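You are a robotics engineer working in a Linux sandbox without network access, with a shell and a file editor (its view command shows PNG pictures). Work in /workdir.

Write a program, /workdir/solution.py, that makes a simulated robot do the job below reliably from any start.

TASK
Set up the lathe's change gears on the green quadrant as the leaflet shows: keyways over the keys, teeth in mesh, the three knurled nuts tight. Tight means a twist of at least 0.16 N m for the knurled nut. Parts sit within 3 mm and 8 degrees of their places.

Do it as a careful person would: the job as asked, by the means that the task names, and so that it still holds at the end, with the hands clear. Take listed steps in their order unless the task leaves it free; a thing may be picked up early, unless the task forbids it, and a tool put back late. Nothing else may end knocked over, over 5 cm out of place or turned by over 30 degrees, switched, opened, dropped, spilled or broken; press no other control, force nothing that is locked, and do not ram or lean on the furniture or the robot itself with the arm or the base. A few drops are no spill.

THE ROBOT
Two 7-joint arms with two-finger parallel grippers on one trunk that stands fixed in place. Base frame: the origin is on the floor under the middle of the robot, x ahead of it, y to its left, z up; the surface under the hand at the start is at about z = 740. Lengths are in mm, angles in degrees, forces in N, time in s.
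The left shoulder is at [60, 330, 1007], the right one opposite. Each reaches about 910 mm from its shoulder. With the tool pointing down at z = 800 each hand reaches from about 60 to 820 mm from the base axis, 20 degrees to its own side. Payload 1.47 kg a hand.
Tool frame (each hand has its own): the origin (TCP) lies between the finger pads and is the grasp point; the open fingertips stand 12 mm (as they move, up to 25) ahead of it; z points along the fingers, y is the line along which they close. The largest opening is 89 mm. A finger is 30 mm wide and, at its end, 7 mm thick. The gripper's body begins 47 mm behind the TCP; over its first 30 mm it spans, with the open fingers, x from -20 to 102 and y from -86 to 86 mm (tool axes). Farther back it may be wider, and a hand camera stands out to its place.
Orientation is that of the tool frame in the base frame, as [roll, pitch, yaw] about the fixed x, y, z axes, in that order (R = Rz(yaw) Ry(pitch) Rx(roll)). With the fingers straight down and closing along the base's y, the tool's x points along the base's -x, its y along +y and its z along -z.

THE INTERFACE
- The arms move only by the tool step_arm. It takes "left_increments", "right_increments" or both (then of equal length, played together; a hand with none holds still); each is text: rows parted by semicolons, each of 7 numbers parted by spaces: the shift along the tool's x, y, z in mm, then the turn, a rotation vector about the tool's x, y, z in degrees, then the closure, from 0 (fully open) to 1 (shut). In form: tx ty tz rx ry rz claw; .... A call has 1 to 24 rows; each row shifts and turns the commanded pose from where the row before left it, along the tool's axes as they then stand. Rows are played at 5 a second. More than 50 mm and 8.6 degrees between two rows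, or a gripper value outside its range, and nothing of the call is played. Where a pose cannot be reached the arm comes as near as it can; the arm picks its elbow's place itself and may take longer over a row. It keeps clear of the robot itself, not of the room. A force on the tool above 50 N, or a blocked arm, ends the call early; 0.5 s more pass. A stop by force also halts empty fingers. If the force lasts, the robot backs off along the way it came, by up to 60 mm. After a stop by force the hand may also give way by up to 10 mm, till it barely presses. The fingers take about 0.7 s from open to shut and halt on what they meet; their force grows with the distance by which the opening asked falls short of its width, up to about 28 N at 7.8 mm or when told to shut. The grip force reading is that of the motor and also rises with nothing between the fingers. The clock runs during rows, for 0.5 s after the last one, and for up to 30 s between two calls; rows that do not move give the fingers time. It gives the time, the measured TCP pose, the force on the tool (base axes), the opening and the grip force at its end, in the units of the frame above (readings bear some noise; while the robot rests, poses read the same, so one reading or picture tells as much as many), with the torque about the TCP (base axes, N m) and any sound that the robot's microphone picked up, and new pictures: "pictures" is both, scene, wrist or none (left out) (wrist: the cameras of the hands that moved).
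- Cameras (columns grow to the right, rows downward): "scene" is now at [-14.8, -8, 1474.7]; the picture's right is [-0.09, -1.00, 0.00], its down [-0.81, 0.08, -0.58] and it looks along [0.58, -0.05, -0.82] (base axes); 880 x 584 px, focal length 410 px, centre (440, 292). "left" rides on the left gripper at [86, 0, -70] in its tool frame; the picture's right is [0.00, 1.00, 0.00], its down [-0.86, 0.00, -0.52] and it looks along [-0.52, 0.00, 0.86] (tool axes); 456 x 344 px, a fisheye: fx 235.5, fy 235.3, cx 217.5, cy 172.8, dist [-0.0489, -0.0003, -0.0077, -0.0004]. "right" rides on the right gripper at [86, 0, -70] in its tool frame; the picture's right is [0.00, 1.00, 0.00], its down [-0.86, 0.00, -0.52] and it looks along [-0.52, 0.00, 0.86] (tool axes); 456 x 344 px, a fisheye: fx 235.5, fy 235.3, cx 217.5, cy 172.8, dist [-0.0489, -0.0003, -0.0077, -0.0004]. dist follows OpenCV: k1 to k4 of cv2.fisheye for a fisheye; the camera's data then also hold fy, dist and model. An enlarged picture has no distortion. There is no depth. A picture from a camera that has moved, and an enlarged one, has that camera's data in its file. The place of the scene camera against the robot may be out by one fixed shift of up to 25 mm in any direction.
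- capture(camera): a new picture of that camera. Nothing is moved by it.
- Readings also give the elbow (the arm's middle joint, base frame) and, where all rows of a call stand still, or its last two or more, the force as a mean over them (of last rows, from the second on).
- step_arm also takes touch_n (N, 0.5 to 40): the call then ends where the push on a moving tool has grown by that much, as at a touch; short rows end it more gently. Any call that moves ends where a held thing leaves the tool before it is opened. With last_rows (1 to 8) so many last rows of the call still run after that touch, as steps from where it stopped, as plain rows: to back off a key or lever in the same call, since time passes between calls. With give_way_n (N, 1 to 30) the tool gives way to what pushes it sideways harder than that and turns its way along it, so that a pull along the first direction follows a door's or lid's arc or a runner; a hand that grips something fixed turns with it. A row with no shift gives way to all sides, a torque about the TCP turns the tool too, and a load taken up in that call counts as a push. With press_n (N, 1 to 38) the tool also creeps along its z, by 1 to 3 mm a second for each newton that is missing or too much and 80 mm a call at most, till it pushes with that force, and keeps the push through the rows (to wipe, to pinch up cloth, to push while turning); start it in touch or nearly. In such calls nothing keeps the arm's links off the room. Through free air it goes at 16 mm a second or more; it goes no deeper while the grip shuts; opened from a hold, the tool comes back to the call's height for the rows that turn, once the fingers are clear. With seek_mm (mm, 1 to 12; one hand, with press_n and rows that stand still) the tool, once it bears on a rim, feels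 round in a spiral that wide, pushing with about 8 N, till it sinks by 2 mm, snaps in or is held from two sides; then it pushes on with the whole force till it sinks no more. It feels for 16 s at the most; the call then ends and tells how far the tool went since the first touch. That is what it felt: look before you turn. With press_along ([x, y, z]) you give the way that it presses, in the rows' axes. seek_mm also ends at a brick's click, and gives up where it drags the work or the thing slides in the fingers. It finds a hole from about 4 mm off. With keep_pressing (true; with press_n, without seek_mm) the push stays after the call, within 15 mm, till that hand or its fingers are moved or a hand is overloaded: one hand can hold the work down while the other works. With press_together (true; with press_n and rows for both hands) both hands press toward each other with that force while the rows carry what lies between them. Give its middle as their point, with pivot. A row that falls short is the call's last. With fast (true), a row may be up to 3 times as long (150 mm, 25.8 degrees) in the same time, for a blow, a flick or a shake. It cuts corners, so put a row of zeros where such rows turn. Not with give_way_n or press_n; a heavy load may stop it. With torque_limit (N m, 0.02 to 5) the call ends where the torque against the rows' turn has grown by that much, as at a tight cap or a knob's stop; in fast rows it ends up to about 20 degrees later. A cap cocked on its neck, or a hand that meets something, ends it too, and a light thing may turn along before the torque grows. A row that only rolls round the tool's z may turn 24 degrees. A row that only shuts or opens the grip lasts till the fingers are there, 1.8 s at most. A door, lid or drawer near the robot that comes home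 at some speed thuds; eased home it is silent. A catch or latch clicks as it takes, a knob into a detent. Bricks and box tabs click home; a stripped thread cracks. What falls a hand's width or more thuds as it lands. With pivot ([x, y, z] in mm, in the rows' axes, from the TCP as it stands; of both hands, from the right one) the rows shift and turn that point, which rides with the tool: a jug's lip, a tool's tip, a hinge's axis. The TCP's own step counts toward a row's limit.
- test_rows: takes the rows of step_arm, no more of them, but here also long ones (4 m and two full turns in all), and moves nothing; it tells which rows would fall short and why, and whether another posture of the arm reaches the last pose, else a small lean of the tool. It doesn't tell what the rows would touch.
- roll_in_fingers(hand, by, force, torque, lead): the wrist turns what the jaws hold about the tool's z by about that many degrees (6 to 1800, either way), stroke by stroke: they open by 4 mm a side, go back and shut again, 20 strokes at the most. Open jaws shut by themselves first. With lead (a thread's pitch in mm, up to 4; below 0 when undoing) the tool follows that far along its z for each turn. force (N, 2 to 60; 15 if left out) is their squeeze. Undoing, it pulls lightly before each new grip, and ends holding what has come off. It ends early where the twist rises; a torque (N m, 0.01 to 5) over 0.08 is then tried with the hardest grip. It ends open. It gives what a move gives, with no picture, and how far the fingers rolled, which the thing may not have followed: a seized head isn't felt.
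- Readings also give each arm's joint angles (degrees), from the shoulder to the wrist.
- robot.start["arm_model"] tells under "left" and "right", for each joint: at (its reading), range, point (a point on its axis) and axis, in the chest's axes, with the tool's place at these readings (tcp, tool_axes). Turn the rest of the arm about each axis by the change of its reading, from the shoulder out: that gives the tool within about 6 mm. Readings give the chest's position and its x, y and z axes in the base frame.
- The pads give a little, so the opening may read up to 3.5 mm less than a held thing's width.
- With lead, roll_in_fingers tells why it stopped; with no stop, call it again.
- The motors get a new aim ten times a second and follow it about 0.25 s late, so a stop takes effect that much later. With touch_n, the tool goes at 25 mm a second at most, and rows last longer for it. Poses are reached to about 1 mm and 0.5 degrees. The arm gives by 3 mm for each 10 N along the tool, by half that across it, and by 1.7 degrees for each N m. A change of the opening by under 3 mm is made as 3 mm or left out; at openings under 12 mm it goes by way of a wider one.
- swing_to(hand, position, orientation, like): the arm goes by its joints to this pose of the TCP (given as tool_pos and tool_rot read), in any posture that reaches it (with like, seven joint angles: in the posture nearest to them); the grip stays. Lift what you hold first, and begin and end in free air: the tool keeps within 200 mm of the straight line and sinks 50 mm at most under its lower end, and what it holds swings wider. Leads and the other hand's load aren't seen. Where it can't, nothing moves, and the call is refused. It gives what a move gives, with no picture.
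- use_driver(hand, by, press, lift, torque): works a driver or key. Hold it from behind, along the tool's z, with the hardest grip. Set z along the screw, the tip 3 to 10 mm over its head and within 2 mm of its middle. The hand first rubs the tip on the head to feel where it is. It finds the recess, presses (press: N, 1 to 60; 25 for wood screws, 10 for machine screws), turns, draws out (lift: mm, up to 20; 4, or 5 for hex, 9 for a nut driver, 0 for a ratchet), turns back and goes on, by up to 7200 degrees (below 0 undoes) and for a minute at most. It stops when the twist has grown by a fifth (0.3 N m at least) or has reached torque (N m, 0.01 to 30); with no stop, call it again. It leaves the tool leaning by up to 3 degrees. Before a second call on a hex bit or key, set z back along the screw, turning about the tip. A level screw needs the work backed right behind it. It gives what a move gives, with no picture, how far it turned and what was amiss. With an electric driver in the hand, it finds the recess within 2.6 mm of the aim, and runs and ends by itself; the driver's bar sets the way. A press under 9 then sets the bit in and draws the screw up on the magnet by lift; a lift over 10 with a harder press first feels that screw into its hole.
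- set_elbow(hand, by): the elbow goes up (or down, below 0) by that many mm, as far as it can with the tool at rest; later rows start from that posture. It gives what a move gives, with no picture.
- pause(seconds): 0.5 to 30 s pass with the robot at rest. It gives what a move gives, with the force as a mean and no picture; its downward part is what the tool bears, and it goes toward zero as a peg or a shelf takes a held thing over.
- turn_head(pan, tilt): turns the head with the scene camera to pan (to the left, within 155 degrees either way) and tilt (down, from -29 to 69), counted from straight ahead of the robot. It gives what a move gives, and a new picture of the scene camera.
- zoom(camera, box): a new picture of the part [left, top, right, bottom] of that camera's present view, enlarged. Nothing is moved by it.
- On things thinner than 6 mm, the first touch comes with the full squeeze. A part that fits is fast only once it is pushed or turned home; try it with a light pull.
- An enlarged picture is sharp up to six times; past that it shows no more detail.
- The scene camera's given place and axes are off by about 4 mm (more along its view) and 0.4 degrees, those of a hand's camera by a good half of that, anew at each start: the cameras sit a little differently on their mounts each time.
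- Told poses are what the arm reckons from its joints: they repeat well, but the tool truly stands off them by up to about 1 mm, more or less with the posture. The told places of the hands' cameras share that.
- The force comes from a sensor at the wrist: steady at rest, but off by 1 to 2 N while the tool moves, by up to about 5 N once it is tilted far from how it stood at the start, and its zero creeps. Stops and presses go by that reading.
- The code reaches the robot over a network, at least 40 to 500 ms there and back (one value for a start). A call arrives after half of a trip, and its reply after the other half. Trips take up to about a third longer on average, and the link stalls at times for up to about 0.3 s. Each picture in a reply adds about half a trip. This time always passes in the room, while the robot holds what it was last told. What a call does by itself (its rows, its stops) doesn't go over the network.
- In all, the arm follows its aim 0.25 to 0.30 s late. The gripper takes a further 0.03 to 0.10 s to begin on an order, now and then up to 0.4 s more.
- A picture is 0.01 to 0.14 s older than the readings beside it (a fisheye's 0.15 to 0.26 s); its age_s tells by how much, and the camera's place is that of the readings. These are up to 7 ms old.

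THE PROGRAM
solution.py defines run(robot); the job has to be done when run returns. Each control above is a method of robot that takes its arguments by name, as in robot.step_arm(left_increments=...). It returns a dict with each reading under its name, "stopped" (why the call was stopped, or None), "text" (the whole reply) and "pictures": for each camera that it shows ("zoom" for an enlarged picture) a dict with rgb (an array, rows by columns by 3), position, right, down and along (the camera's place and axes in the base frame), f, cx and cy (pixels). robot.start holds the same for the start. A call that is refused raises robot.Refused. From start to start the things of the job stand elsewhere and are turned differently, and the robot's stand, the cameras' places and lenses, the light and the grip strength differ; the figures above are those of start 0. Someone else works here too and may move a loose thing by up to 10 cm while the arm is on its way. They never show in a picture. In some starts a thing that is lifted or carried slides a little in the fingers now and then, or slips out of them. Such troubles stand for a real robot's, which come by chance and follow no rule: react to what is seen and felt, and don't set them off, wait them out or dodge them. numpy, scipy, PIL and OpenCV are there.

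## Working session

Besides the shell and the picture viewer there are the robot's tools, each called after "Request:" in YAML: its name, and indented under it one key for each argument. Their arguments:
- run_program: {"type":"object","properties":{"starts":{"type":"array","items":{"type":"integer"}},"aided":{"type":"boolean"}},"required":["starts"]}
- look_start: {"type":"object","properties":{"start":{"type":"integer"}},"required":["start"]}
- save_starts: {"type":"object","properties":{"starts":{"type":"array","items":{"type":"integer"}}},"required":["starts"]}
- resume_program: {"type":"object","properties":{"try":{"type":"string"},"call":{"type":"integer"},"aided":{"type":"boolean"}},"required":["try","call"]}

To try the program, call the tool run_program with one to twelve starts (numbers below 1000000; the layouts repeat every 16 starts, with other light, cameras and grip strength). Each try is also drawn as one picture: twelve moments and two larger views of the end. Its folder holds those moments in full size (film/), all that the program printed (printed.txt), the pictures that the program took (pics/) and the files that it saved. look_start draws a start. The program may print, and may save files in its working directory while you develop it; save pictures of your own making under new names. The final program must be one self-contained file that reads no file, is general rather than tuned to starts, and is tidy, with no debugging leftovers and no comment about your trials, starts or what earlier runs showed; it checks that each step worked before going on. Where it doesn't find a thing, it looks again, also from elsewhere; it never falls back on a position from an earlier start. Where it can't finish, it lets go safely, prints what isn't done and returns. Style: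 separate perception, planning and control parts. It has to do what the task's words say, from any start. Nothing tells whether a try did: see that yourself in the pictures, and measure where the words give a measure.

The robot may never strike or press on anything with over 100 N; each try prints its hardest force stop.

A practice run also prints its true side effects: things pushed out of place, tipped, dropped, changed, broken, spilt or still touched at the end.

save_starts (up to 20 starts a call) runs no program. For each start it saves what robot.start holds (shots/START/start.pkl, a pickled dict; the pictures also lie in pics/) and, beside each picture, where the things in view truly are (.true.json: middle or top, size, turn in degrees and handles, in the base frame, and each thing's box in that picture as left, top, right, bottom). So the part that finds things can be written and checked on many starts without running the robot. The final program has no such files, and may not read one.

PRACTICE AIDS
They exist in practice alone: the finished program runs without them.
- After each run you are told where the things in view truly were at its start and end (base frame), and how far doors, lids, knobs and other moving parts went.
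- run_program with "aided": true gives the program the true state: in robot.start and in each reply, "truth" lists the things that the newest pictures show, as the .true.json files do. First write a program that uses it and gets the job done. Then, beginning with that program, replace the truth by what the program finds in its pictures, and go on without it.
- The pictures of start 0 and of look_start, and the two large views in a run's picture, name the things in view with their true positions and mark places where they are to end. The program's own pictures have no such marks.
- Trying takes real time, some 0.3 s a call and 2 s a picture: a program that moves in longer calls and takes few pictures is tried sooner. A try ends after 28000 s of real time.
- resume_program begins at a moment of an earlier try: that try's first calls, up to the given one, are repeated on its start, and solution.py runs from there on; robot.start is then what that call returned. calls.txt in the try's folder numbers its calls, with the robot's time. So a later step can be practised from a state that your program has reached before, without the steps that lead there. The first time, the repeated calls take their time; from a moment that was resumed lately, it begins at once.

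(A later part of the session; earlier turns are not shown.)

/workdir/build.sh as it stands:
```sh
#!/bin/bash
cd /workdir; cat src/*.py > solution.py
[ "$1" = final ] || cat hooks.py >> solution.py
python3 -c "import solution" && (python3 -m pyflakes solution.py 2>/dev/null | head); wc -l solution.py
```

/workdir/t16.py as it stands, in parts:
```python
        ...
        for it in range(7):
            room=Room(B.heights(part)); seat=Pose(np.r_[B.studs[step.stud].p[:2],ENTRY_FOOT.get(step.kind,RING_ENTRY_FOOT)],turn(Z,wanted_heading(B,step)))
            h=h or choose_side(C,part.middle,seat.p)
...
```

```bash
cd /workdir && cat src/i_room.py src/j_grasp.py hooks.py
```

```text
# ======================================================================================================
# Planning: the room that a hand takes, and its routes
# ======================================================================================================

LONGEST_SWING = 260.0


def box_points(step, x, y, z):
    """Points on a box's two x faces and on its face toward the fingertips, and the same mirrored in y."""
    ticks = [np.linspace(low, high, math.ceil((high - low) / step) + 1) for low, high in (x, y, z)]
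    points = np.stack(np.meshgrid(*ticks), -1).reshape(-1, 3)
    points = points[np.isin(points[:, 0], x) | (points[:, 2] == z[1])]
    return np.r_[points, points * [1, -1, 1]]


@lru_cache(None)
def hand_points(narrow, wide):
    """Points on what the hand sweeps between two openings: on its fingers, and on the rest of it."""
    tip, inner, outer = fingertip(narrow), narrow / 2, wide / 2
    fingers = [box_points(2.5, (-FINGER_HALF_WIDTH, FINGER_HALF_WIDTH), (inner, outer + 7), (tip - 40, tip)),
               box_points(2.5, (-9, 9), (inner + 7, outer + 14.5), (tip - 45, tip - 8.5))]
    body = [((-14, 14), (inner, outer + 17), (-50, tip - 42)), ((-7, 7), (outer + 17, outer + 43), (-80, tip - 55)),
            ((-21, 21), (0, 53), (-70, -47)), ((-30, 30), (0, 54), (-115, -70)), ((-40, 40), (0, 55), (-240, -115)),
            ((70, 105), (0, 14), (-105, -63)), ((-58, -32), (0, 16), (-124, -82))]
    return np.concatenate(fingers), np.concatenate([box_points(11, *box) for box in body])


class Room:
    """The free space over a map of heights."""

    def __init__(self, heights, balked=()):
        self.maps, self.balked = {0: heights}, balked  # balked: poses of the tool at which a grasp has failed

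    def rise(self, points, margin):
        """How far the points have to rise to be over everything within the margin of them."""
        if margin not in self.maps:
            disc = cv2.getStructuringElement(cv2.MORPH_ELLIPSE, (2 * margin + 1,) * 2)
            self.maps[margin] = cv2.dilate(self.maps[0], disc)
        return float((self.maps[margin][cell(points)] - points[:, 2]).max())

    def fits(self, pose, hand, margin):
        """Whether the hand has room at that pose, and so on its way straight down to it."""
        fingers, body = hand
        return (self.rise(pose.apply(fingers), margin) < -1.4 and self.rise(pose.apply(body), 8) < -4
                and not any(np.linalg.norm(pose.p - p.p) < 4 and abs(pose.R - p.R).max() < 0.15 for p in self.balked))

    def travel_height(self, pose, points, margin=12):
        """The lowest height of the tool at which those points of it pass over everything, seen or not."""
        points = pose.apply(points)
        return pose.p[2] + max(self.rise(points, margin), BOARD_TOP + BUSH_SHAPE.height - points[:, 2].min()) + 9


def carried_points(opening, held=None):
    fingers, body = hand_points(round(opening), round(opening))
    return np.concatenate([fingers[::5], body] + (held.outline() if held else []))


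def blend(a, b, swing):
    """Poses from a to b, over which the heading changes by swing."""
    count = math.ceil(max(np.linalg.norm((b.p - a.p)[:2]) / 28, (abs(swing) + angle_between(a.axis, b.axis)) / 7.5) - 1e-4)
    return [Pose(a.p + s * (b.p - a.p),
                 turn_onto(-Z, unit(a.axis + s * (b.axis - a.axis))) @ pointing_down(a.heading + s * swing))
            for s in np.arange(1, count + 1) / count]


def plan_route(chain, joints, room, start, goal, points):
    """Poses that lead up from the start, over to the goal and down to it; None if there are none."""
    swing = wrap(goal.heading - start.heading)
    end = chain.solve(goal)
    if end is not None and abs(joints[6] - chain.roll * swing - end[6]) > 180:
        swing -= math.copysign(360, swing)
    routes = []
    for straighten, back in itertools.product((False, True), (0, 70, 140, 210)):
        near = min(start.p[0], goal.p[0]) + 40 - back if back else math.inf
        first, last = (Pose(pose.p + min(0, near - pose.p[0]) * X, pointing_down(pose.heading) if straighten else pose.R)
                       for pose in (start, goal))
        path = [start] + blend(start, first, 0) + blend(first, last, swing) + blend(last, goal, 0)
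        needed = ndimage.maximum_filter1d([room.travel_height(pose, points) for pose in path], 5)
        heights = np.minimum(np.maximum.accumulate(needed), np.maximum.accumulate(needed[::-1])[::-1])
        path = [start] + [pose.shifted(max(0, z - pose.p[2]) * Z) for pose, z in zip(path, heights)] + [goal]
        routes.append((heights.max() + 0.3 * back + 40 * straighten, path))
    return next((path for _, path in sorted(routes, key=lambda r: r[0]) if chain.along(path, joints)), None)


def plan_swings(chain, joints, room, path, points):
    """The few poses of a path, each with its joint angles, between which the joints can move evenly."""
    def clear(first, last):
        poses = [chain.forward(q)[0] for q in np.linspace(first, last, 3 + int(abs(last - first).max() / 3))]
        drops = [room.travel_height(pose, points) - pose.p[2] for pose in poses]
        return max(drops) < max(drops[0], drops[-1], 0) + 2 and np.linalg.norm(poses[-1].p - poses[0].p) < LONGEST_SWING

    stops, swings = list(zip(path, chain.along(path, joints) or [])), []
    while stops:
        index = next(k for k in reversed(range(len(stops))) if k == 0 or clear(joints, stops[k][1]))
        swings.append(stops[index])
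        joints, stops = stops[index][1], stops[index + 1:]
    return swings


def plan_looks(chain, room, points, point, spots, heading=180.0, margin=12):
    """Poses with the same axes from which the camera sees the point; spots: the point's places in the tool's frame."""
    options = itertools.product(range(-180, 180, 20), (0, -12, -24, 15, 30, 45, 58), (0, -30), (0, 30, 60))
    for swing, lean, nearer, higher in sorted(options, key=lambda o: abs(o[0]) / 4 + abs(o[1]) - o[2] / 4 + o[3] / 2):
        rot = pointing_down(heading + swing, lean)
        poses = [Pose(point - rot @ (np.array(spot) + [nearer, 0, higher]), rot) for spot in spots]
        if all(room.travel_height(pose, points, margin) <= pose.p[2] for pose in poses) and all(map(chain.reaches, poses)):
            return poses
    return None


# ======================================================================================================
# Planning: grasps, and where they lead
# ======================================================================================================

FITS = ((4.5, 4, 0), (3.5, 2, 7), (2.5, 1, 15))  # the fingers' gap at each side, their margin, and the cost of so little
LEANS = range(-30, 67, 3)
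ENTRY_FOOT = {BUSH: 768.0, NUT: 798.0}           # how far down the fingers bring a part
RELEASE_FOOT = {BUSH: 780.0, NUT: 801.5}         # how far down it has to be before they let it go
RING_ENTRY_FOOT, RING_RELEASE_FOOT = 787.0, 796.0
FLANGE_WIDTH, FLANGE_BAND, FLANGE_COST = 22.0, (0, 3), 40
LIFT = 75.0                                      # the reach that an arm needs over a grasp
KEY_PLAY, MESH_LIFT = 3.0, 11.5                  # how far a key may be out; the lift that frees a gear's teeth
FIRST_TURN = 110.0                               # how far a nut is turned before the fingers first let go of it
NUT_GRIP_HEIGHT = 801.0                          # of the fingertips: on the knurl, their backs over the next nut


@dataclass
class Grasp:
    pose: Pose    # of the tool
    held: Part    # in the tool's frame
    width: float  # of what the pads take
    gap: float
    margin: int

    @classmethod
    def of(cls, part, rot, middle, *fit):
        """The grasp with these tool axes that has the part's middle at that place of the tool."""
        held = Part(part.kind, part.kind.shape.centred(middle, rot.T @ part.pose.R))
        return cls(Pose(part.middle - rot @ middle, rot), held, *fit)

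    @property
    def opening(self):
        return self.width + 2 * self.gap

    @property
    def hand(self):
        return hand_points(self.width, self.opening)


def holds(part, rot, across, deep, width, band):
    """Of these places of the part's middle between the fingers, those where the pads take the band; and their costs."""
    shape, in_tool = part.kind.shape, rot.T @ part.pose.R
    line = np.outer(np.arange(band[0] + 0.25, band[1], 0.5) - shape.height / 2, in_tool[:, 2])
    wider = np.linalg.norm(shape.points[:, :2], axis=1) > width / 2 + 1
    proud = (shape.points[wider & (shape.subsets["round"] | part.upright)] - shape.middle) @ in_tool.T
    proud = proud[abs(proud[:, 1]) > width / 2 - 0.3]
    x, depth = (v.reshape(-1, 1) for v in np.meshgrid(across, deep))
    contact = 0.5 * ((abs(line[:, 0] + x) < FINGER_HALF_WIDTH - 2) & (line[:, 2] < depth - 1.5)).sum(1)
    fouled = ((abs(proud[:, 0] + x) < FINGER_HALF_WIDTH + 1.5) & (proud[:, 2] < depth + 1.5)).any(1)
    good = (contact >= min(5, band[1] - band[0])) & ~fouled
    middle = line.mean(0)
    costs = 1.5 * np.maximum(13 - contact, 0) + 0.7 * abs(x[:, 0] + middle[0]) + 0.1 * depth[:, 0]
    costs += 2 * np.maximum(middle[2] + 4 - depth[:, 0], 0) * (len(line) < 10)
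    return np.c_[x, 0 * x, fingertip(width) - depth][good], costs[good]


def straightened(part, within=6):
    """The part with a tilt of less than that taken out, as an error of the fit."""
    axis = math.copysign(1, part.pose.axis[2]) * Z
    if angle_between(part.pose.axis, axis) > within:
        return part
    return Part(part.kind, part.pose.turned(turn_onto(part.pose.axis, axis), part.middle))


def plan_mount(chain, room, part, seat, across=(0, -2, 2, -4, 4, -6, 6)):
    """A grasp of an upright part that can bring it to the seat, and the seat's pose for it; None if there is none."""
    part, kind, options = straightened(part), part.kind, []
    for swing in range(0, 360, 10):
        rot = pointing_down(part.pose.heading + swing if kind is not NUT else swing)
        facing = abs(wrap(swing)) / 12 if kind is BUSH else abs(wrap(swing + 90, 180)) / 12 if kind.is_ring else 0
        if chain.reaches(Pose(part.middle + 20 * Z, rot), LIFT):
            middles, costs = holds(part, rot, across, np.arange(-4, 7.1, 1.0), kind.width, kind.band)
            options += [(cost + facing + extra, rot, middle, kind.width, gap, margin)
                        for middle, cost in zip(middles, costs) for gap, margin, extra in FITS]
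    refused = set()
    for _, *option in sorted(options, key=lambda o: o[0]):
        grasp = Grasp.of(part, *option)
        if round(grasp.pose.heading) not in refused and room.fits(grasp.pose, grasp.hand, grasp.margin):
            entries = entry_seats(chain, grasp.held, seat) if chain.reaches(grasp.pose, LIFT) else []
            for entry in entries:
                if room.fits(entry @ grasp.held.pose.inverse(), grasp.hand, min(grasp.margin, 2)):
                    return grasp, entry
            refused |= set() if entries else {round(grasp.pose.heading)}
    return None


def entry_seat(bench, step, heading):
    """The pose to which the fingers bring the step's part; a ring goes on a little toward the key."""
    place = bench.studs[step.stud].p + step.kind.is_ring * 0.6 * level(heading)
    return Pose(np.r_[place[:2], ENTRY_FOOT.get(step.kind, RING_ENTRY_FOOT)], turn(Z, heading))


def entry_seats(chain, held, seat):
    """The poses that the held part may take at the seat, of those that the arm reaches."""
    def tool(pose):
        return pose @ held.pose.inverse()

    if held.kind is not NUT:
        return [seat] if all(chain.reaches(pose) for pose in (tool(seat), sight_pose(tool(seat), held))) else []
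    seats = [Pose(seat.p, pointing_down(heading) @ held.pose.R) for heading in (180, 150, 120, 90, 270, 300, 330, 0, 60)]
    return [s for s in seats if chain.reaches(sight_pose(tool(s), held)) and chain.reaches(tool(s))
            and chain.roll * chain.solve(tool(s))[6] + FIRST_TURN < 165]


def sight_pose(tool, held):
    """A pose beside and over the studs from which the camera sees the stud past the held part."""
    return tool.shifted(-45 * level(tool.heading) + (STUD_TOP + 14 - (tool @ held.pose).p[2]) * Z)


def plan_astride(chain, stud, key_heading, height, opening):
    """The tool's pose with the fingertips at that height on either side of a stud, and the key between them."""
    poses = [Pose(np.r_[stud[:2], height + fingertip(opening)], pointing_down(key_heading + swing))
             for swing in (0, -15, 15, -30, 30, 180, 160, -160)]
    return next((pose for pose in poses if chain.reaches(pose, LIFT)), None)


def turn_cost(part, tilt, staged):
    """The cost of letting the part go at that tilt; None where that gains nothing."""
    if tilt < 24:
        return 0.8 * tilt if not (part.upright and staged) else None
    if part.pose.tilt > 135 and 70 < tilt < 106:
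        return 100 + abs(tilt - 88)
    return 200 if abs(tilt - part.pose.tilt) < 2 and not staged else None


@lru_cache(None)
def hand_depth(width, lean):
    """How far the leaning hand reaches below its origin, with the margins that it needs."""
    fingers, body = (-(points @ pointing_down(0, lean)[2]).min() for points in hand_points(width, width + 9))
    return max(fingers + 1.5, body + 4.5)


def release_heights(shape, in_tool, middles, width, lean):
    """The tool's heights at which a part so held is let go over the table, and how far it then falls."""
    rot = pointing_down(0, lean)
    touching = shape.depth(rot @ in_tool) - middles @ rot[2]
    heights = np.maximum(touching, hand_depth(width, lean))
    return TABLE + heights, heights - touching


def shift_options(part, rot, width, band, staged):
    """The ways of holding the part with these tool axes, each with its cost and the best lean to set it down at."""
    in_tool = rot.T @ part.pose.R
    across, deep = (range(-12, 13, 3), range(-4, 12, 2)) if part.upright else (range(-20, 21, 2), range(-4, 16))
    middles, costs = holds(part, rot, across, deep, width, band)
    ends = np.full((len(LEANS), len(middles)), np.inf)
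    for row, lean in zip(ends, LEANS):
        cost = turn_cost(part, angle_between(pointing_down(0, lean) @ in_tool[:, 2], Z), staged)
        if cost is not None and (width == part.kind.width or cost >= 100):
            falls = release_heights(part.kind.shape, in_tool, middles, width, lean)[1]
            row[falls < 2.5] = (costs + cost + 4 * falls + lean_cost(lean))[falls < 2.5]
    return [(column.min(), middle, LEANS[column.argmin()]) for middle, column in zip(middles, ends.T)
            if column.min() < np.inf]


def lean_cost(lean):
    return abs(lean) / 8 + max(0, lean - 57, -24 - lean)


def plan_shift(chain, room, part, spots, staged):
    """A grasp, and a pose that sets the part down at a free spot, as nearly upright as can be; None if there is none."""
    part, options, toward = straightened(part), [], bearing(part.pose.axis)
    grips = [(part.kind.width, part.kind.band, 0)] + [(FLANGE_WIDTH, FLANGE_BAND, FLANGE_COST)] * (part.kind is BUSH)
    if abs(part.pose.tilt - 90) > 84:
        turns = itertools.product(range(0, 360, 15), LEANS[::2] if part.upright else LEANS)
    else:
        turns = itertools.product((toward, toward + 180), LEANS)
    for heading, lean in turns:
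        rot = pointing_down(heading, lean)
        if chain.reaches(Pose(part.middle - 17 * rot[:, 2], rot), LIFT):
            options += [(cost + lean_cost(lean) + grip_cost + extra, end, rot, middle, width, gap, margin)
                        for width, band, grip_cost in grips
                        for cost, middle, end in shift_options(part, rot, width, band, staged)
                        for gap, margin, extra in FITS]
    for _, end, *option in sorted(options, key=lambda o: o[0]):
        grasp = Grasp.of(part, *option)
        if room.fits(grasp.pose, grasp.hand, grasp.margin) and chain.reaches(grasp.pose, LIFT):
            put = plan_put_down(chain, chain.solve(grasp.pose), room, grasp, spots, end, grasp.pose)
            if put:
                return grasp, put
    return None


def plan_put_down(chain, joints, room, grasp, spots, lean, start):
    """The tool's pose that sets the held part down with that lean, at the first free spot that a route leads to.

    A part that still lies is laid crosswise, so that either arm can take it up again.
    """
    held, points = grasp.held, carried_points(grasp.width, grasp.held)
    height = release_heights(held.kind.shape, held.pose.R, held.middle, grasp.width, lean)[0]
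    for spot, swing in itertools.product(spots, sorted(range(-180, 180, 15), key=abs)):
        rot = pointing_down(start.heading + swing, lean)
        pose, axis = Pose(np.r_[(spot - rot @ held.middle)[:2], height], rot), rot @ held.pose.axis
        wrist = pose.p - Chain.WRIST * pose.axis
        own_side = (wrist[1] - spot[1]) * chain.outward > -40 and wrist[0] > 200
        crosswise = abs(axis[2]) > 0.8 or 55 < abs(bearing(axis)) < 95
        if (own_side and crosswise and room.fits(pose, grasp.hand, 4) and chain.reaches(pose, LIFT)
                and plan_route(chain, joints, room, start, pose, points)):
            return pose
    return None


def free_spots(bench, room, near):
    """Free places on the table in front of the board, the nearest first."""
    spots = [np.array([bench.board.p[0] - back, y, TABLE]) for back in (195, 240, 285) for y in (-105, -35, 35, 105)]
    spots = [spot for spot in spots if bench.table[cell(rim(60, 0, spot))].all() and room.rise(spot[None], 60) < 1]
    return sorted(spots, key=lambda spot: np.linalg.norm(spot - near))


def choose_side(chains, place, stud):
    """The arm that reaches both the place and the stud with the tool straight down; else the one nearer to the place."""
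    def distance(side, point):
        return np.linalg.norm((point - chains[side].points[0])[:2])

    def reaches(side, point):
        away = bearing(point - chains[side].points[0])
        return chains[side].reaches(Pose(point + 20 * Z, pointing_down(away)), LIFT)

    both = [side for side in chains if reaches(side, place) and reaches(side, stud)]
    return min(both or chains, key=lambda side: max(distance(side, place), distance(side, stud) if both else 0))


def plan_key_turn(bench):
    """The step whose part is to be turned next so that the keys point as drawn, and the lift for that; or None.

    The middle stud comes first, as its gears drive the others. A push-fit gear that is a tooth out against
    its mate is lifted out of mesh for the turn, and its bush comes along.
    """
    for index in (1, 0, 2):
        steps, error = bench.steps_on(index), abs(bench.key_error(index))
        if error > KEY_PLAY and steps[-1].kind is not NUT:
            a_tooth_out = index == 0 and error > 10 and any(step.kind is IRON_GEAR for step in bench.done)
            return (steps[1], MESH_LIFT) if a_tooth_out else (steps[-1], 0.0)
    return None


# ---- dev hooks
import sys,pickle,traceback,time as _time
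np.set_printoptions(precision=1,suppress=True,linewidth=220)
LOG=None; TRUTH=[]; NPIC=[0]; NCALL=[0]; JOB=[None]
def log(*a): print(*a,file=LOG,flush=True)
NAMES={BUSH:'keyed bush',NUT:'knurled nut',STEEL_GEAR:'small steel gear',IRON_GEAR:'large iron gear',WHITE_GEAR:'white nylon gear',BLUE_GEAR:'blue nylon gear',COLLAR:'spacer collar'}
def ps(p): return '%s h%.1f t%.1f'%(p.p,p.heading%360,min(p.tilt,180-p.tilt) if p.tilt>150 else p.tilt)
def true_of(kind,m):
    T=[t for t in TRUTH if t['name']==NAMES[kind]]
    if not T: return ''
    t=min(T,key=lambda t:np.linalg.norm(m-t['centre'])); return ' TRUE d%s h%.0f t%s'%(m-t['centre'],(t['yaw']-90)%360,t.get('tilt'))
def shot(tag,views,items,data=None):
    ims=[]
    for v in views:
        im=cv2.resize(v.rgb,None,fx=1.5,fy=1.5,interpolation=cv2.INTER_CUBIC)
        for shape,pose in items:
            for u in shape.edges(pose,v)[1]: im[tuple(np.clip(np.rint((u[::-1]+.5)*1.5-.5).astype(int),0,np.array(im.shape[:2])-2))]=(255,0,255)
        ims.append(im)
    NPIC[0]+=1; n='f%03d_%s'%(NPIC[0],tag); cv2.imwrite(n+'.jpg',np.hstack(ims)[...,::-1],[1,90])
    pickle.dump(dict(views=[(cv2.imencode('.png',v.rgb)[1],v.camera.p,v.camera.R,v.f,v.centre,[(b.p,b.R,h) for b,h in v.screens]) for v in views],data=data),open(n+'.pkl','wb')); return n
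import json,os
CFG=json.load(open('/workdir/cfg.json')) if os.path.exists('/workdir/cfg.json') else {}
SEEN={}
def watch(T):
    for t in T:
        if t['name'] in NAMES.values() and t['name']!='knurled nut' and JOB[0] and JOB[0].bench:
            c=np.array(t['centre'])
            for k,st in enumerate(JOB[0].bench.studs):
                if np.linalg.norm((c-st.p)[:2])<5 and c[2]<800:
                    key=(t['name'],k); h=(t['yaw']-90)%360
                    if key in SEEN and abs(wrap(SEEN[key]-h))>1.5: log('  WATCH',t['name'],'stud',k+1,'%.0f -> %.0f'%(SEEN[key],h),'z%.0f'%c[2],'#%d'%NCALL[0])
                    if key not in SEEN or abs(wrap(SEEN[key]-h))>1.5: SEEN[key]=h
class Spy:
    def __init__(s,r): s.r=r; s.start=r.start; s.Refused=r.Refused
    def __getattr__(s,name):
        def f(**k):
            global TRUTH
            NCALL[0]+=1
            try: r=getattr(s.r,name)(**k)
            except s.r.Refused as e: log('    #%d REFUSED'%NCALL[0],name,e); raise
            if r.get('pictures') and r.get('truth') is not None: TRUTH=r['truth']; watch(TRUTH)
            elif CFG.get('watch') and name!='pause': TRUTH=s.r.capture(camera='scene')['truth']; watch(TRUTH)
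            h=k.get('hand') or ('left' if 'left_increments' in k else 'right' if 'right_increments' in k else None)
            if name=='swing_to':
                log('    #%d %.0f %s sw'%(NCALL[0],r['time'],h[0]),ps(Pose(np.array(r[h+'_tool_pos']),Rotation.from_euler('xyz',r[h+'_tool_rot'],degrees=True).as_matrix())),'e%.1f'%np.linalg.norm(np.array(r[h+'_tool_pos'])-k['position']),'dq%.0f'%abs(np.array(r[h+'_joint angles'])-k['like']).max(),'w',r[h+'_grip_width'],(r['stopped'] or '')[:110])
            elif h and name!='pause':
                o={a:b for a,b in k.items() if a not in('hand','position','orientation','like','pivot') and 'increm' not in a}; rows=k.get(h+'_increments','')
                R=Rotation.from_euler('xyz',r[h+'_tool_rot'],degrees=True).as_matrix(); q=r[h+'_joint angles']
                log('    #%d %.0f %s %s%s'%(NCALL[0],r['time'],h[0],name if not rows else '%dr'%(rows.count(';')+1),o or ''),ps(Pose(np.array(r[h+'_tool_pos']),R)),'F',r[h+'_wrist_force'],'Mz',r[h+'_moment'][2],'w',r[h+'_grip_width'],'el %.0f j7 %.0f'%(r[h+'_elbow'][1],q[6]),r.get('fingers rolled',''),r.get('sound',''),(r['stopped'] or '')[:110])
            return r
        return f
def hook(name,after):
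    g=globals(); f=g[name]
    def w(*a,**k):
        t=_time.process_time(); r=f(*a,**k); after(r,_time.process_time()-t,*a,**k); return r
    g[name]=w
def pk(p): return (p.p,p.R)
def oth(o): return [(s.height,pk(p)) for s,p in o]
hook('inspect',lambda r,t,kind,views,place,floors,others=(),reaches=0:log('  inspect %.1fs'%t,kind.name,place,shot('insp',views,[(kind.shape,r.pose)] if r else [],(kind.name,place,floors)),r and '%s q%.2f'%(ps(r.pose),r.score)+true_of(kind,r.middle)))
hook('fit_held',lambda r,t,held,view:log('  held %.1fs'%t,shot('held',[view],[(held.kind.shape,r.pose)],(held.kind.name,pk(held.pose))),r.pose.p-held.pose.p,turn_vector(r.pose.R@held.pose.R.T),'q%.2f'%r.quality))
hook('fit_stack',lambda r,t,shape,pose,views,others:log('  stack %.1fs'%t,shot('stack',views,[(shape,r.pose)],(pk(pose),oth(others))),ps(r.pose),'d',r.pose.p-pose.p,'q%.2f'%r.quality,true_of(BUSH,r.pose.p+12*Z)))
hook('fit_on_stud',lambda r,t,step,stud,views,others:log('  on_stud %.1fs'%t,shot('on',views,[(step.kind.shape,r.pose)] if r else [],(STEPS.index(step),pk(stud),oth(others))),r and '%s q%.2f'%(ps(r.pose),r.score)+true_of(step.kind,r.middle)))
hook('fit_landmark',lambda r,t,part,view,reach:log('  landmark %.1fs'%t,shot('mark',[view],[(part.kind.shape,r.pose)],(part.kind.name,pk(part.pose),reach)),ps(r.pose),'q%.2f'%r.quality))
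hook('fit_camera',lambda r,t,kind,s:log('  camera',r[0].p,turn_vector(r[0].R)*10,'gear',ps(r[1]),'miss %.2f'%r[2],true_of(kind,r[1].p+5*Z)))
hook('find_parts',lambda r,t,view,bench,kinds:log('  survey %.1fs'%t,'board',ps(bench.board),' | '.join('%s %s t%.0f s%.2f'%(p.kind.name[:9],p.middle.round().astype(int),p.pose.tilt,p.score) for p in r)))
hook('plan_mount',lambda r,t,*a,**k:log('  plan_mount %.1fs'%t,r and (ps(r[0].pose),r[0].held.middle,r[0].gap,r[0].margin)))
hook('plan_shift',lambda r,t,*a,**k:log('  plan_shift %.1fs'%t,r and (ps(r[0].pose),r[0].held.middle,r[0].width,r[0].gap,r[0].margin,ps(r[1]),'tilt %.0f'%r[0].held.moved(r[1]).pose.tilt)))
_do=Job.do
def do(self,step):
    JOB[0]=self; log('STEP',STEPS.index(step),step,'call',NCALL[0])
    pickle.dump(dict(call=NCALL[0],board=pk(self.bench.board),seen=pk(self.board_as_seen),studs=[pk(s) for s in self.bench.studs],err={h:pk(a.camera_error) for h,a in self.arms.items()}),open('state%d.pkl'%STEPS.index(step),'wb'))
    return _do(self,step)
Job.do=do
_ct=Job.check_train
def ct(self):
    _ct(self)
    for step in (STEPS[-3:] if VERIFY else []):
        stud=self.bench.studs[step.stud]; arm=self.take_arm(stud.p,stud.p); part=Part(NUT,self.bench.seat(step))
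        self.look_at(arm,part.middle,30,OVERVIEW); pose=self.come_astride(arm,part,NUT_GRIP_HEIGHT,34); arm.go(pose,step=5,touch_n=5); arm.grip(0); arm.press(2)
        arm.call('pause',seconds=0.5); m0=arm.read('moment')[2]; h0=arm.pose.heading; out=[]
        for k in range(12):
            arm.play([(0,0,0,0,0,0.6),arm.STILL,arm.STILL]); m=arm.read('moment')[2]-m0; out.append('%.1f:%.2f'%(wrap(h0-arm.pose.heading),m))
            if abs(m)>0.185: break
        y0=true_of(NUT,part.middle); arm.withdraw(34,self.room()); self.look_at(arm,part.middle,30,OVERVIEW); log('VERIFY',step,*out,'before',y0,'after',true_of(NUT,part.middle))
VERIFY=CFG.get('verify')
Job.check_train=ct
_si=Setback.__init__
def si(self,*a): _si(self,*a); log('SETBACK',*a,'<',' '.join(f.name for f in traceback.extract_stack()[-7:-1]))
Setback.__init__=si
_run=run
def run(robot):
    global LOG
    LOG=open('log.txt','w',buffering=1); t=_time.time()
    try: (resume if 'left' not in robot.start.get('pictures',{}) or robot.start['time']>1 else _run)(Spy(robot))
    except Exception: log(traceback.format_exc()); print('CRASH',traceback.format_exc()[-300:])
    log('END real %.0fs'%(_time.time()-t))

def resume(robot):
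    """cfg: run, step, last"""
    now=robot.start; st=pickle.load(open('/workdir/shots/%s/start.pkl'%CFG['run'].split('start')[1],'rb')); robot.start=st
    job=Job(robot); JOB[0]=job; S=pickle.load(open('/workdir/runs/%s/state%d.pkl'%(CFG['run'],CFG['step']),'rb'))
    now=robot.pause(seconds=0.5)
    for h,a in job.arms.items(): a.reading=now; a.camera_error=Pose(*S['err'][h]); a.closure=round(1-a.opening/FULL_OPENING,3)
    job.bench=Bench(Pose(*S['board'])); job.board_as_seen=Pose(*S['seen']); job.bench.studs=[Pose(*p) for p in S['studs']]; job.bench.done=list(STEPS[:CFG['step']])
    try:
        if CFG.get('code'): exec(open('/workdir/'+CFG['code']).read(),globals(),dict(job=job,robot=robot)); return
        if not CFG.get('again'): job.survey()
        for step in STEPS[CFG['step']:CFG.get('last',11)+1]:
            persist(step,partial(job.do_again if CFG.get('again') and step is STEPS[CFG['step']] else job.do,step),partial(job.do_again,step))
        if CFG.get('last',11)==11: job.check_train()
    except Setback as e: print('STOP',e)

_persist=persist
def persist(name,first,again=None):
    def w(f):
        def g():
            try: return f()
            except Setback: raise
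            except Exception: log('EXC',traceback.format_exc()); raise
        return g
    return _persist(name,w(first),again and w(again))
```

```bash
cd /workdir && echo '{"verify":true}' > cfg.json && sed -i 's/wanted_heading(B,step)/B.drawn_heading(step.stud)/' t16.py && ./build.sh && cat lib.py && (timeout 550 python3 t16.py '[0,1,2,3,4,5,6,7]' > my/t16a.txt 2>&1 & timeout 550 python3 t16.py '[8,9,10,11,12,13,14,15]' > my/t16b.txt 2>&1; wait); cat my/t16a.txt my/t16b.txt
```

```text
2088 solution.py
import glob,pickle,sys,time
for f in sorted(glob.glob('/workdir/src/*.py')): exec(compile(open(f).read(),f,'exec'))
np.set_printoptions(precision=2,suppress=True,linewidth=200)
KIND={'keyed bush':BUSH,'knurled nut':NUT,'small steel gear':STEEL_GEAR,'large iron gear':IRON_GEAR,'white nylon gear':WHITE_GEAR,'blue nylon gear':BLUE_GEAR,'spacer collar':COLLAR}
def draw(shape,pose,view,im=None,k=2,col=(255,0,255)):
    if im is None: im=cv2.resize(view.rgb,None,fx=k,fy=k,interpolation=cv2.INTER_CUBIC)
    for u in shape.edges(pose,view)[1]: cv2.circle(im,tuple(np.rint((u+.5)*k-.5).astype(int)),1,col,-1)
    return im
def save(name,im): cv2.imwrite(name+'.png',im[...,::-1])
def mosaic(d,k=4.5):
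    sc=[e for e in d['idx'] if e['tag']=='scene'][0]['pic']; T=[e['pic'] for e in d['idx'] if e['tag']=='tile']
    f=sc['f']*k; c=np.array([sc['cx'],sc['cy']])*k; size=(int(880*k),int(584*k)); out=cv2.resize(sc['rgb'],size,interpolation=cv2.INTER_CUBIC); base=out.copy()
    for t in T:
        s=f/t['f']; M=np.array([[s,0,c[0]-.5-s*(t['cx']-.5)],[0,s,c[1]-.5-s*(t['cy']-.5)]])
        g=cv2.warpAffine(base,M,(880,584),flags=cv2.WARP_INVERSE_MAP).mean((0,1))/t['rgb'].mean((0,1))
        cv2.warpAffine(np.clip(t['rgb']*g,0,255).astype(np.uint8),M,size,out,cv2.INTER_LINEAR,cv2.BORDER_TRANSPARENT)
    return View(out,told_camera(sc),f,c-.5),View.of(sc)
def mosaic(d):
    w=View.of([e for e in d['idx'] if e['tag']=='scene'][0]['pic']); return stitch(w,[View.of(e['pic']) for e in d['idx'] if e['tag']=='tile']),w
0 4s kn r90 x4 m1
1 3s 
2 6s ke L160/24 [l-14/30 w22 m2>-59/30 t99] [l-59/-15 w16 m4>-74/60 t23] l-74|co L-160/12 l-90|co L160/12 r-90
3 7s co L-160/12 l-90|co L160/12 r-90|24 r-60 x-6|kn L160/12 [r2/24 w24 m4>62/24 t89] [l62/-21 w24 m4>-13/57 t11] l0
4 4s ke l178 x-4|co L-160/12 l-90|co L160/12 r-90
5 4s ke L-160/12 l111|co L-160/12 l-90|co L160/12 r-90
6 4s co L-160/12 l-90|co L160/12 r-90
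7 7s ke [l-152/6 w16 m4>-122/6 t98] [r58/-15 w16 m4>88/63 t21] r108|kn [l0/-15 w24 m4>0/3 t0] l0
8 9s ke [r7/6 w16 m4>97/6 t98] [r97/57 w16 m4>7/-24 t17] r-143|ke L140/12 [l105/0 w16 m4>105/0 t0] r112|20 L160/12 r-90
9 20s ke [r8/57 w16 m4>8/-24 t17] r168|ke L-160/24 [r-10/24 w22 m1>65/24 t98] [r-115/57 w16 m4>-115/-24 t17] r85|20 L160/12 r-90|kn L180/24 [r-135/-3 w24 m2>-135/-3 t179] [r75/57 w24 m4>-90/-21 t102] [r90/-21 w24 m4>90/57 t11] r0
10 4s ke r174 x-2|ke r-105 x-4 m2
11 4s 20 L160/12 r-90
12 10s co L-140/12 [r0/6 w25 m4>0/6 t0] r-90|co L160/12 r-90|20 L140/12 l-90|kn r0 x6 m2|kn L-160/12 [r5/24 w24 m2>65/24 t90] [r65/-21 w24 m4>65/57 t11] r0
13 16s ke [r-10/57 w16 m4>-10/-24 t17] r150|co L-160/24 [l0/6 w25 m4>0/6 t0] r-90|co L-140/12 [r0/6 w25 m4>0/6 t0] l-90|20 L-160/12 l-90|kn L160/24 [r10/24 w24 m2>70/60 t22] r0|kn [r90/-6 w24 m4>90/-6 t0] r0
14 11s ke L180/24 [r30/6 w16 m4>30/6 t0] r79|20 L160/12 r-90|kn [r1/0 w24 m4>-89/0 t90] [r91/-21 w24 m4>91/57 t11] r0|kn L180/12 r0|kn [r-7/24 w24 m4>68/24 t90] [r68/-21 w24 m4>68/57 t11] r0
15 17s ke L160/24 [l-8/27 w22 m2>-68/27 t99] [r112/57 w16 m4>172/-24 t17] r12|co L-160/12 l-90|co L160/12 r-90|kn [r0/0 w24 m4>0/0 t180] [r105/57 w24 m4>-120/-21 t102] [r60/-21 w24 m4>75/57 t11] r0
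```

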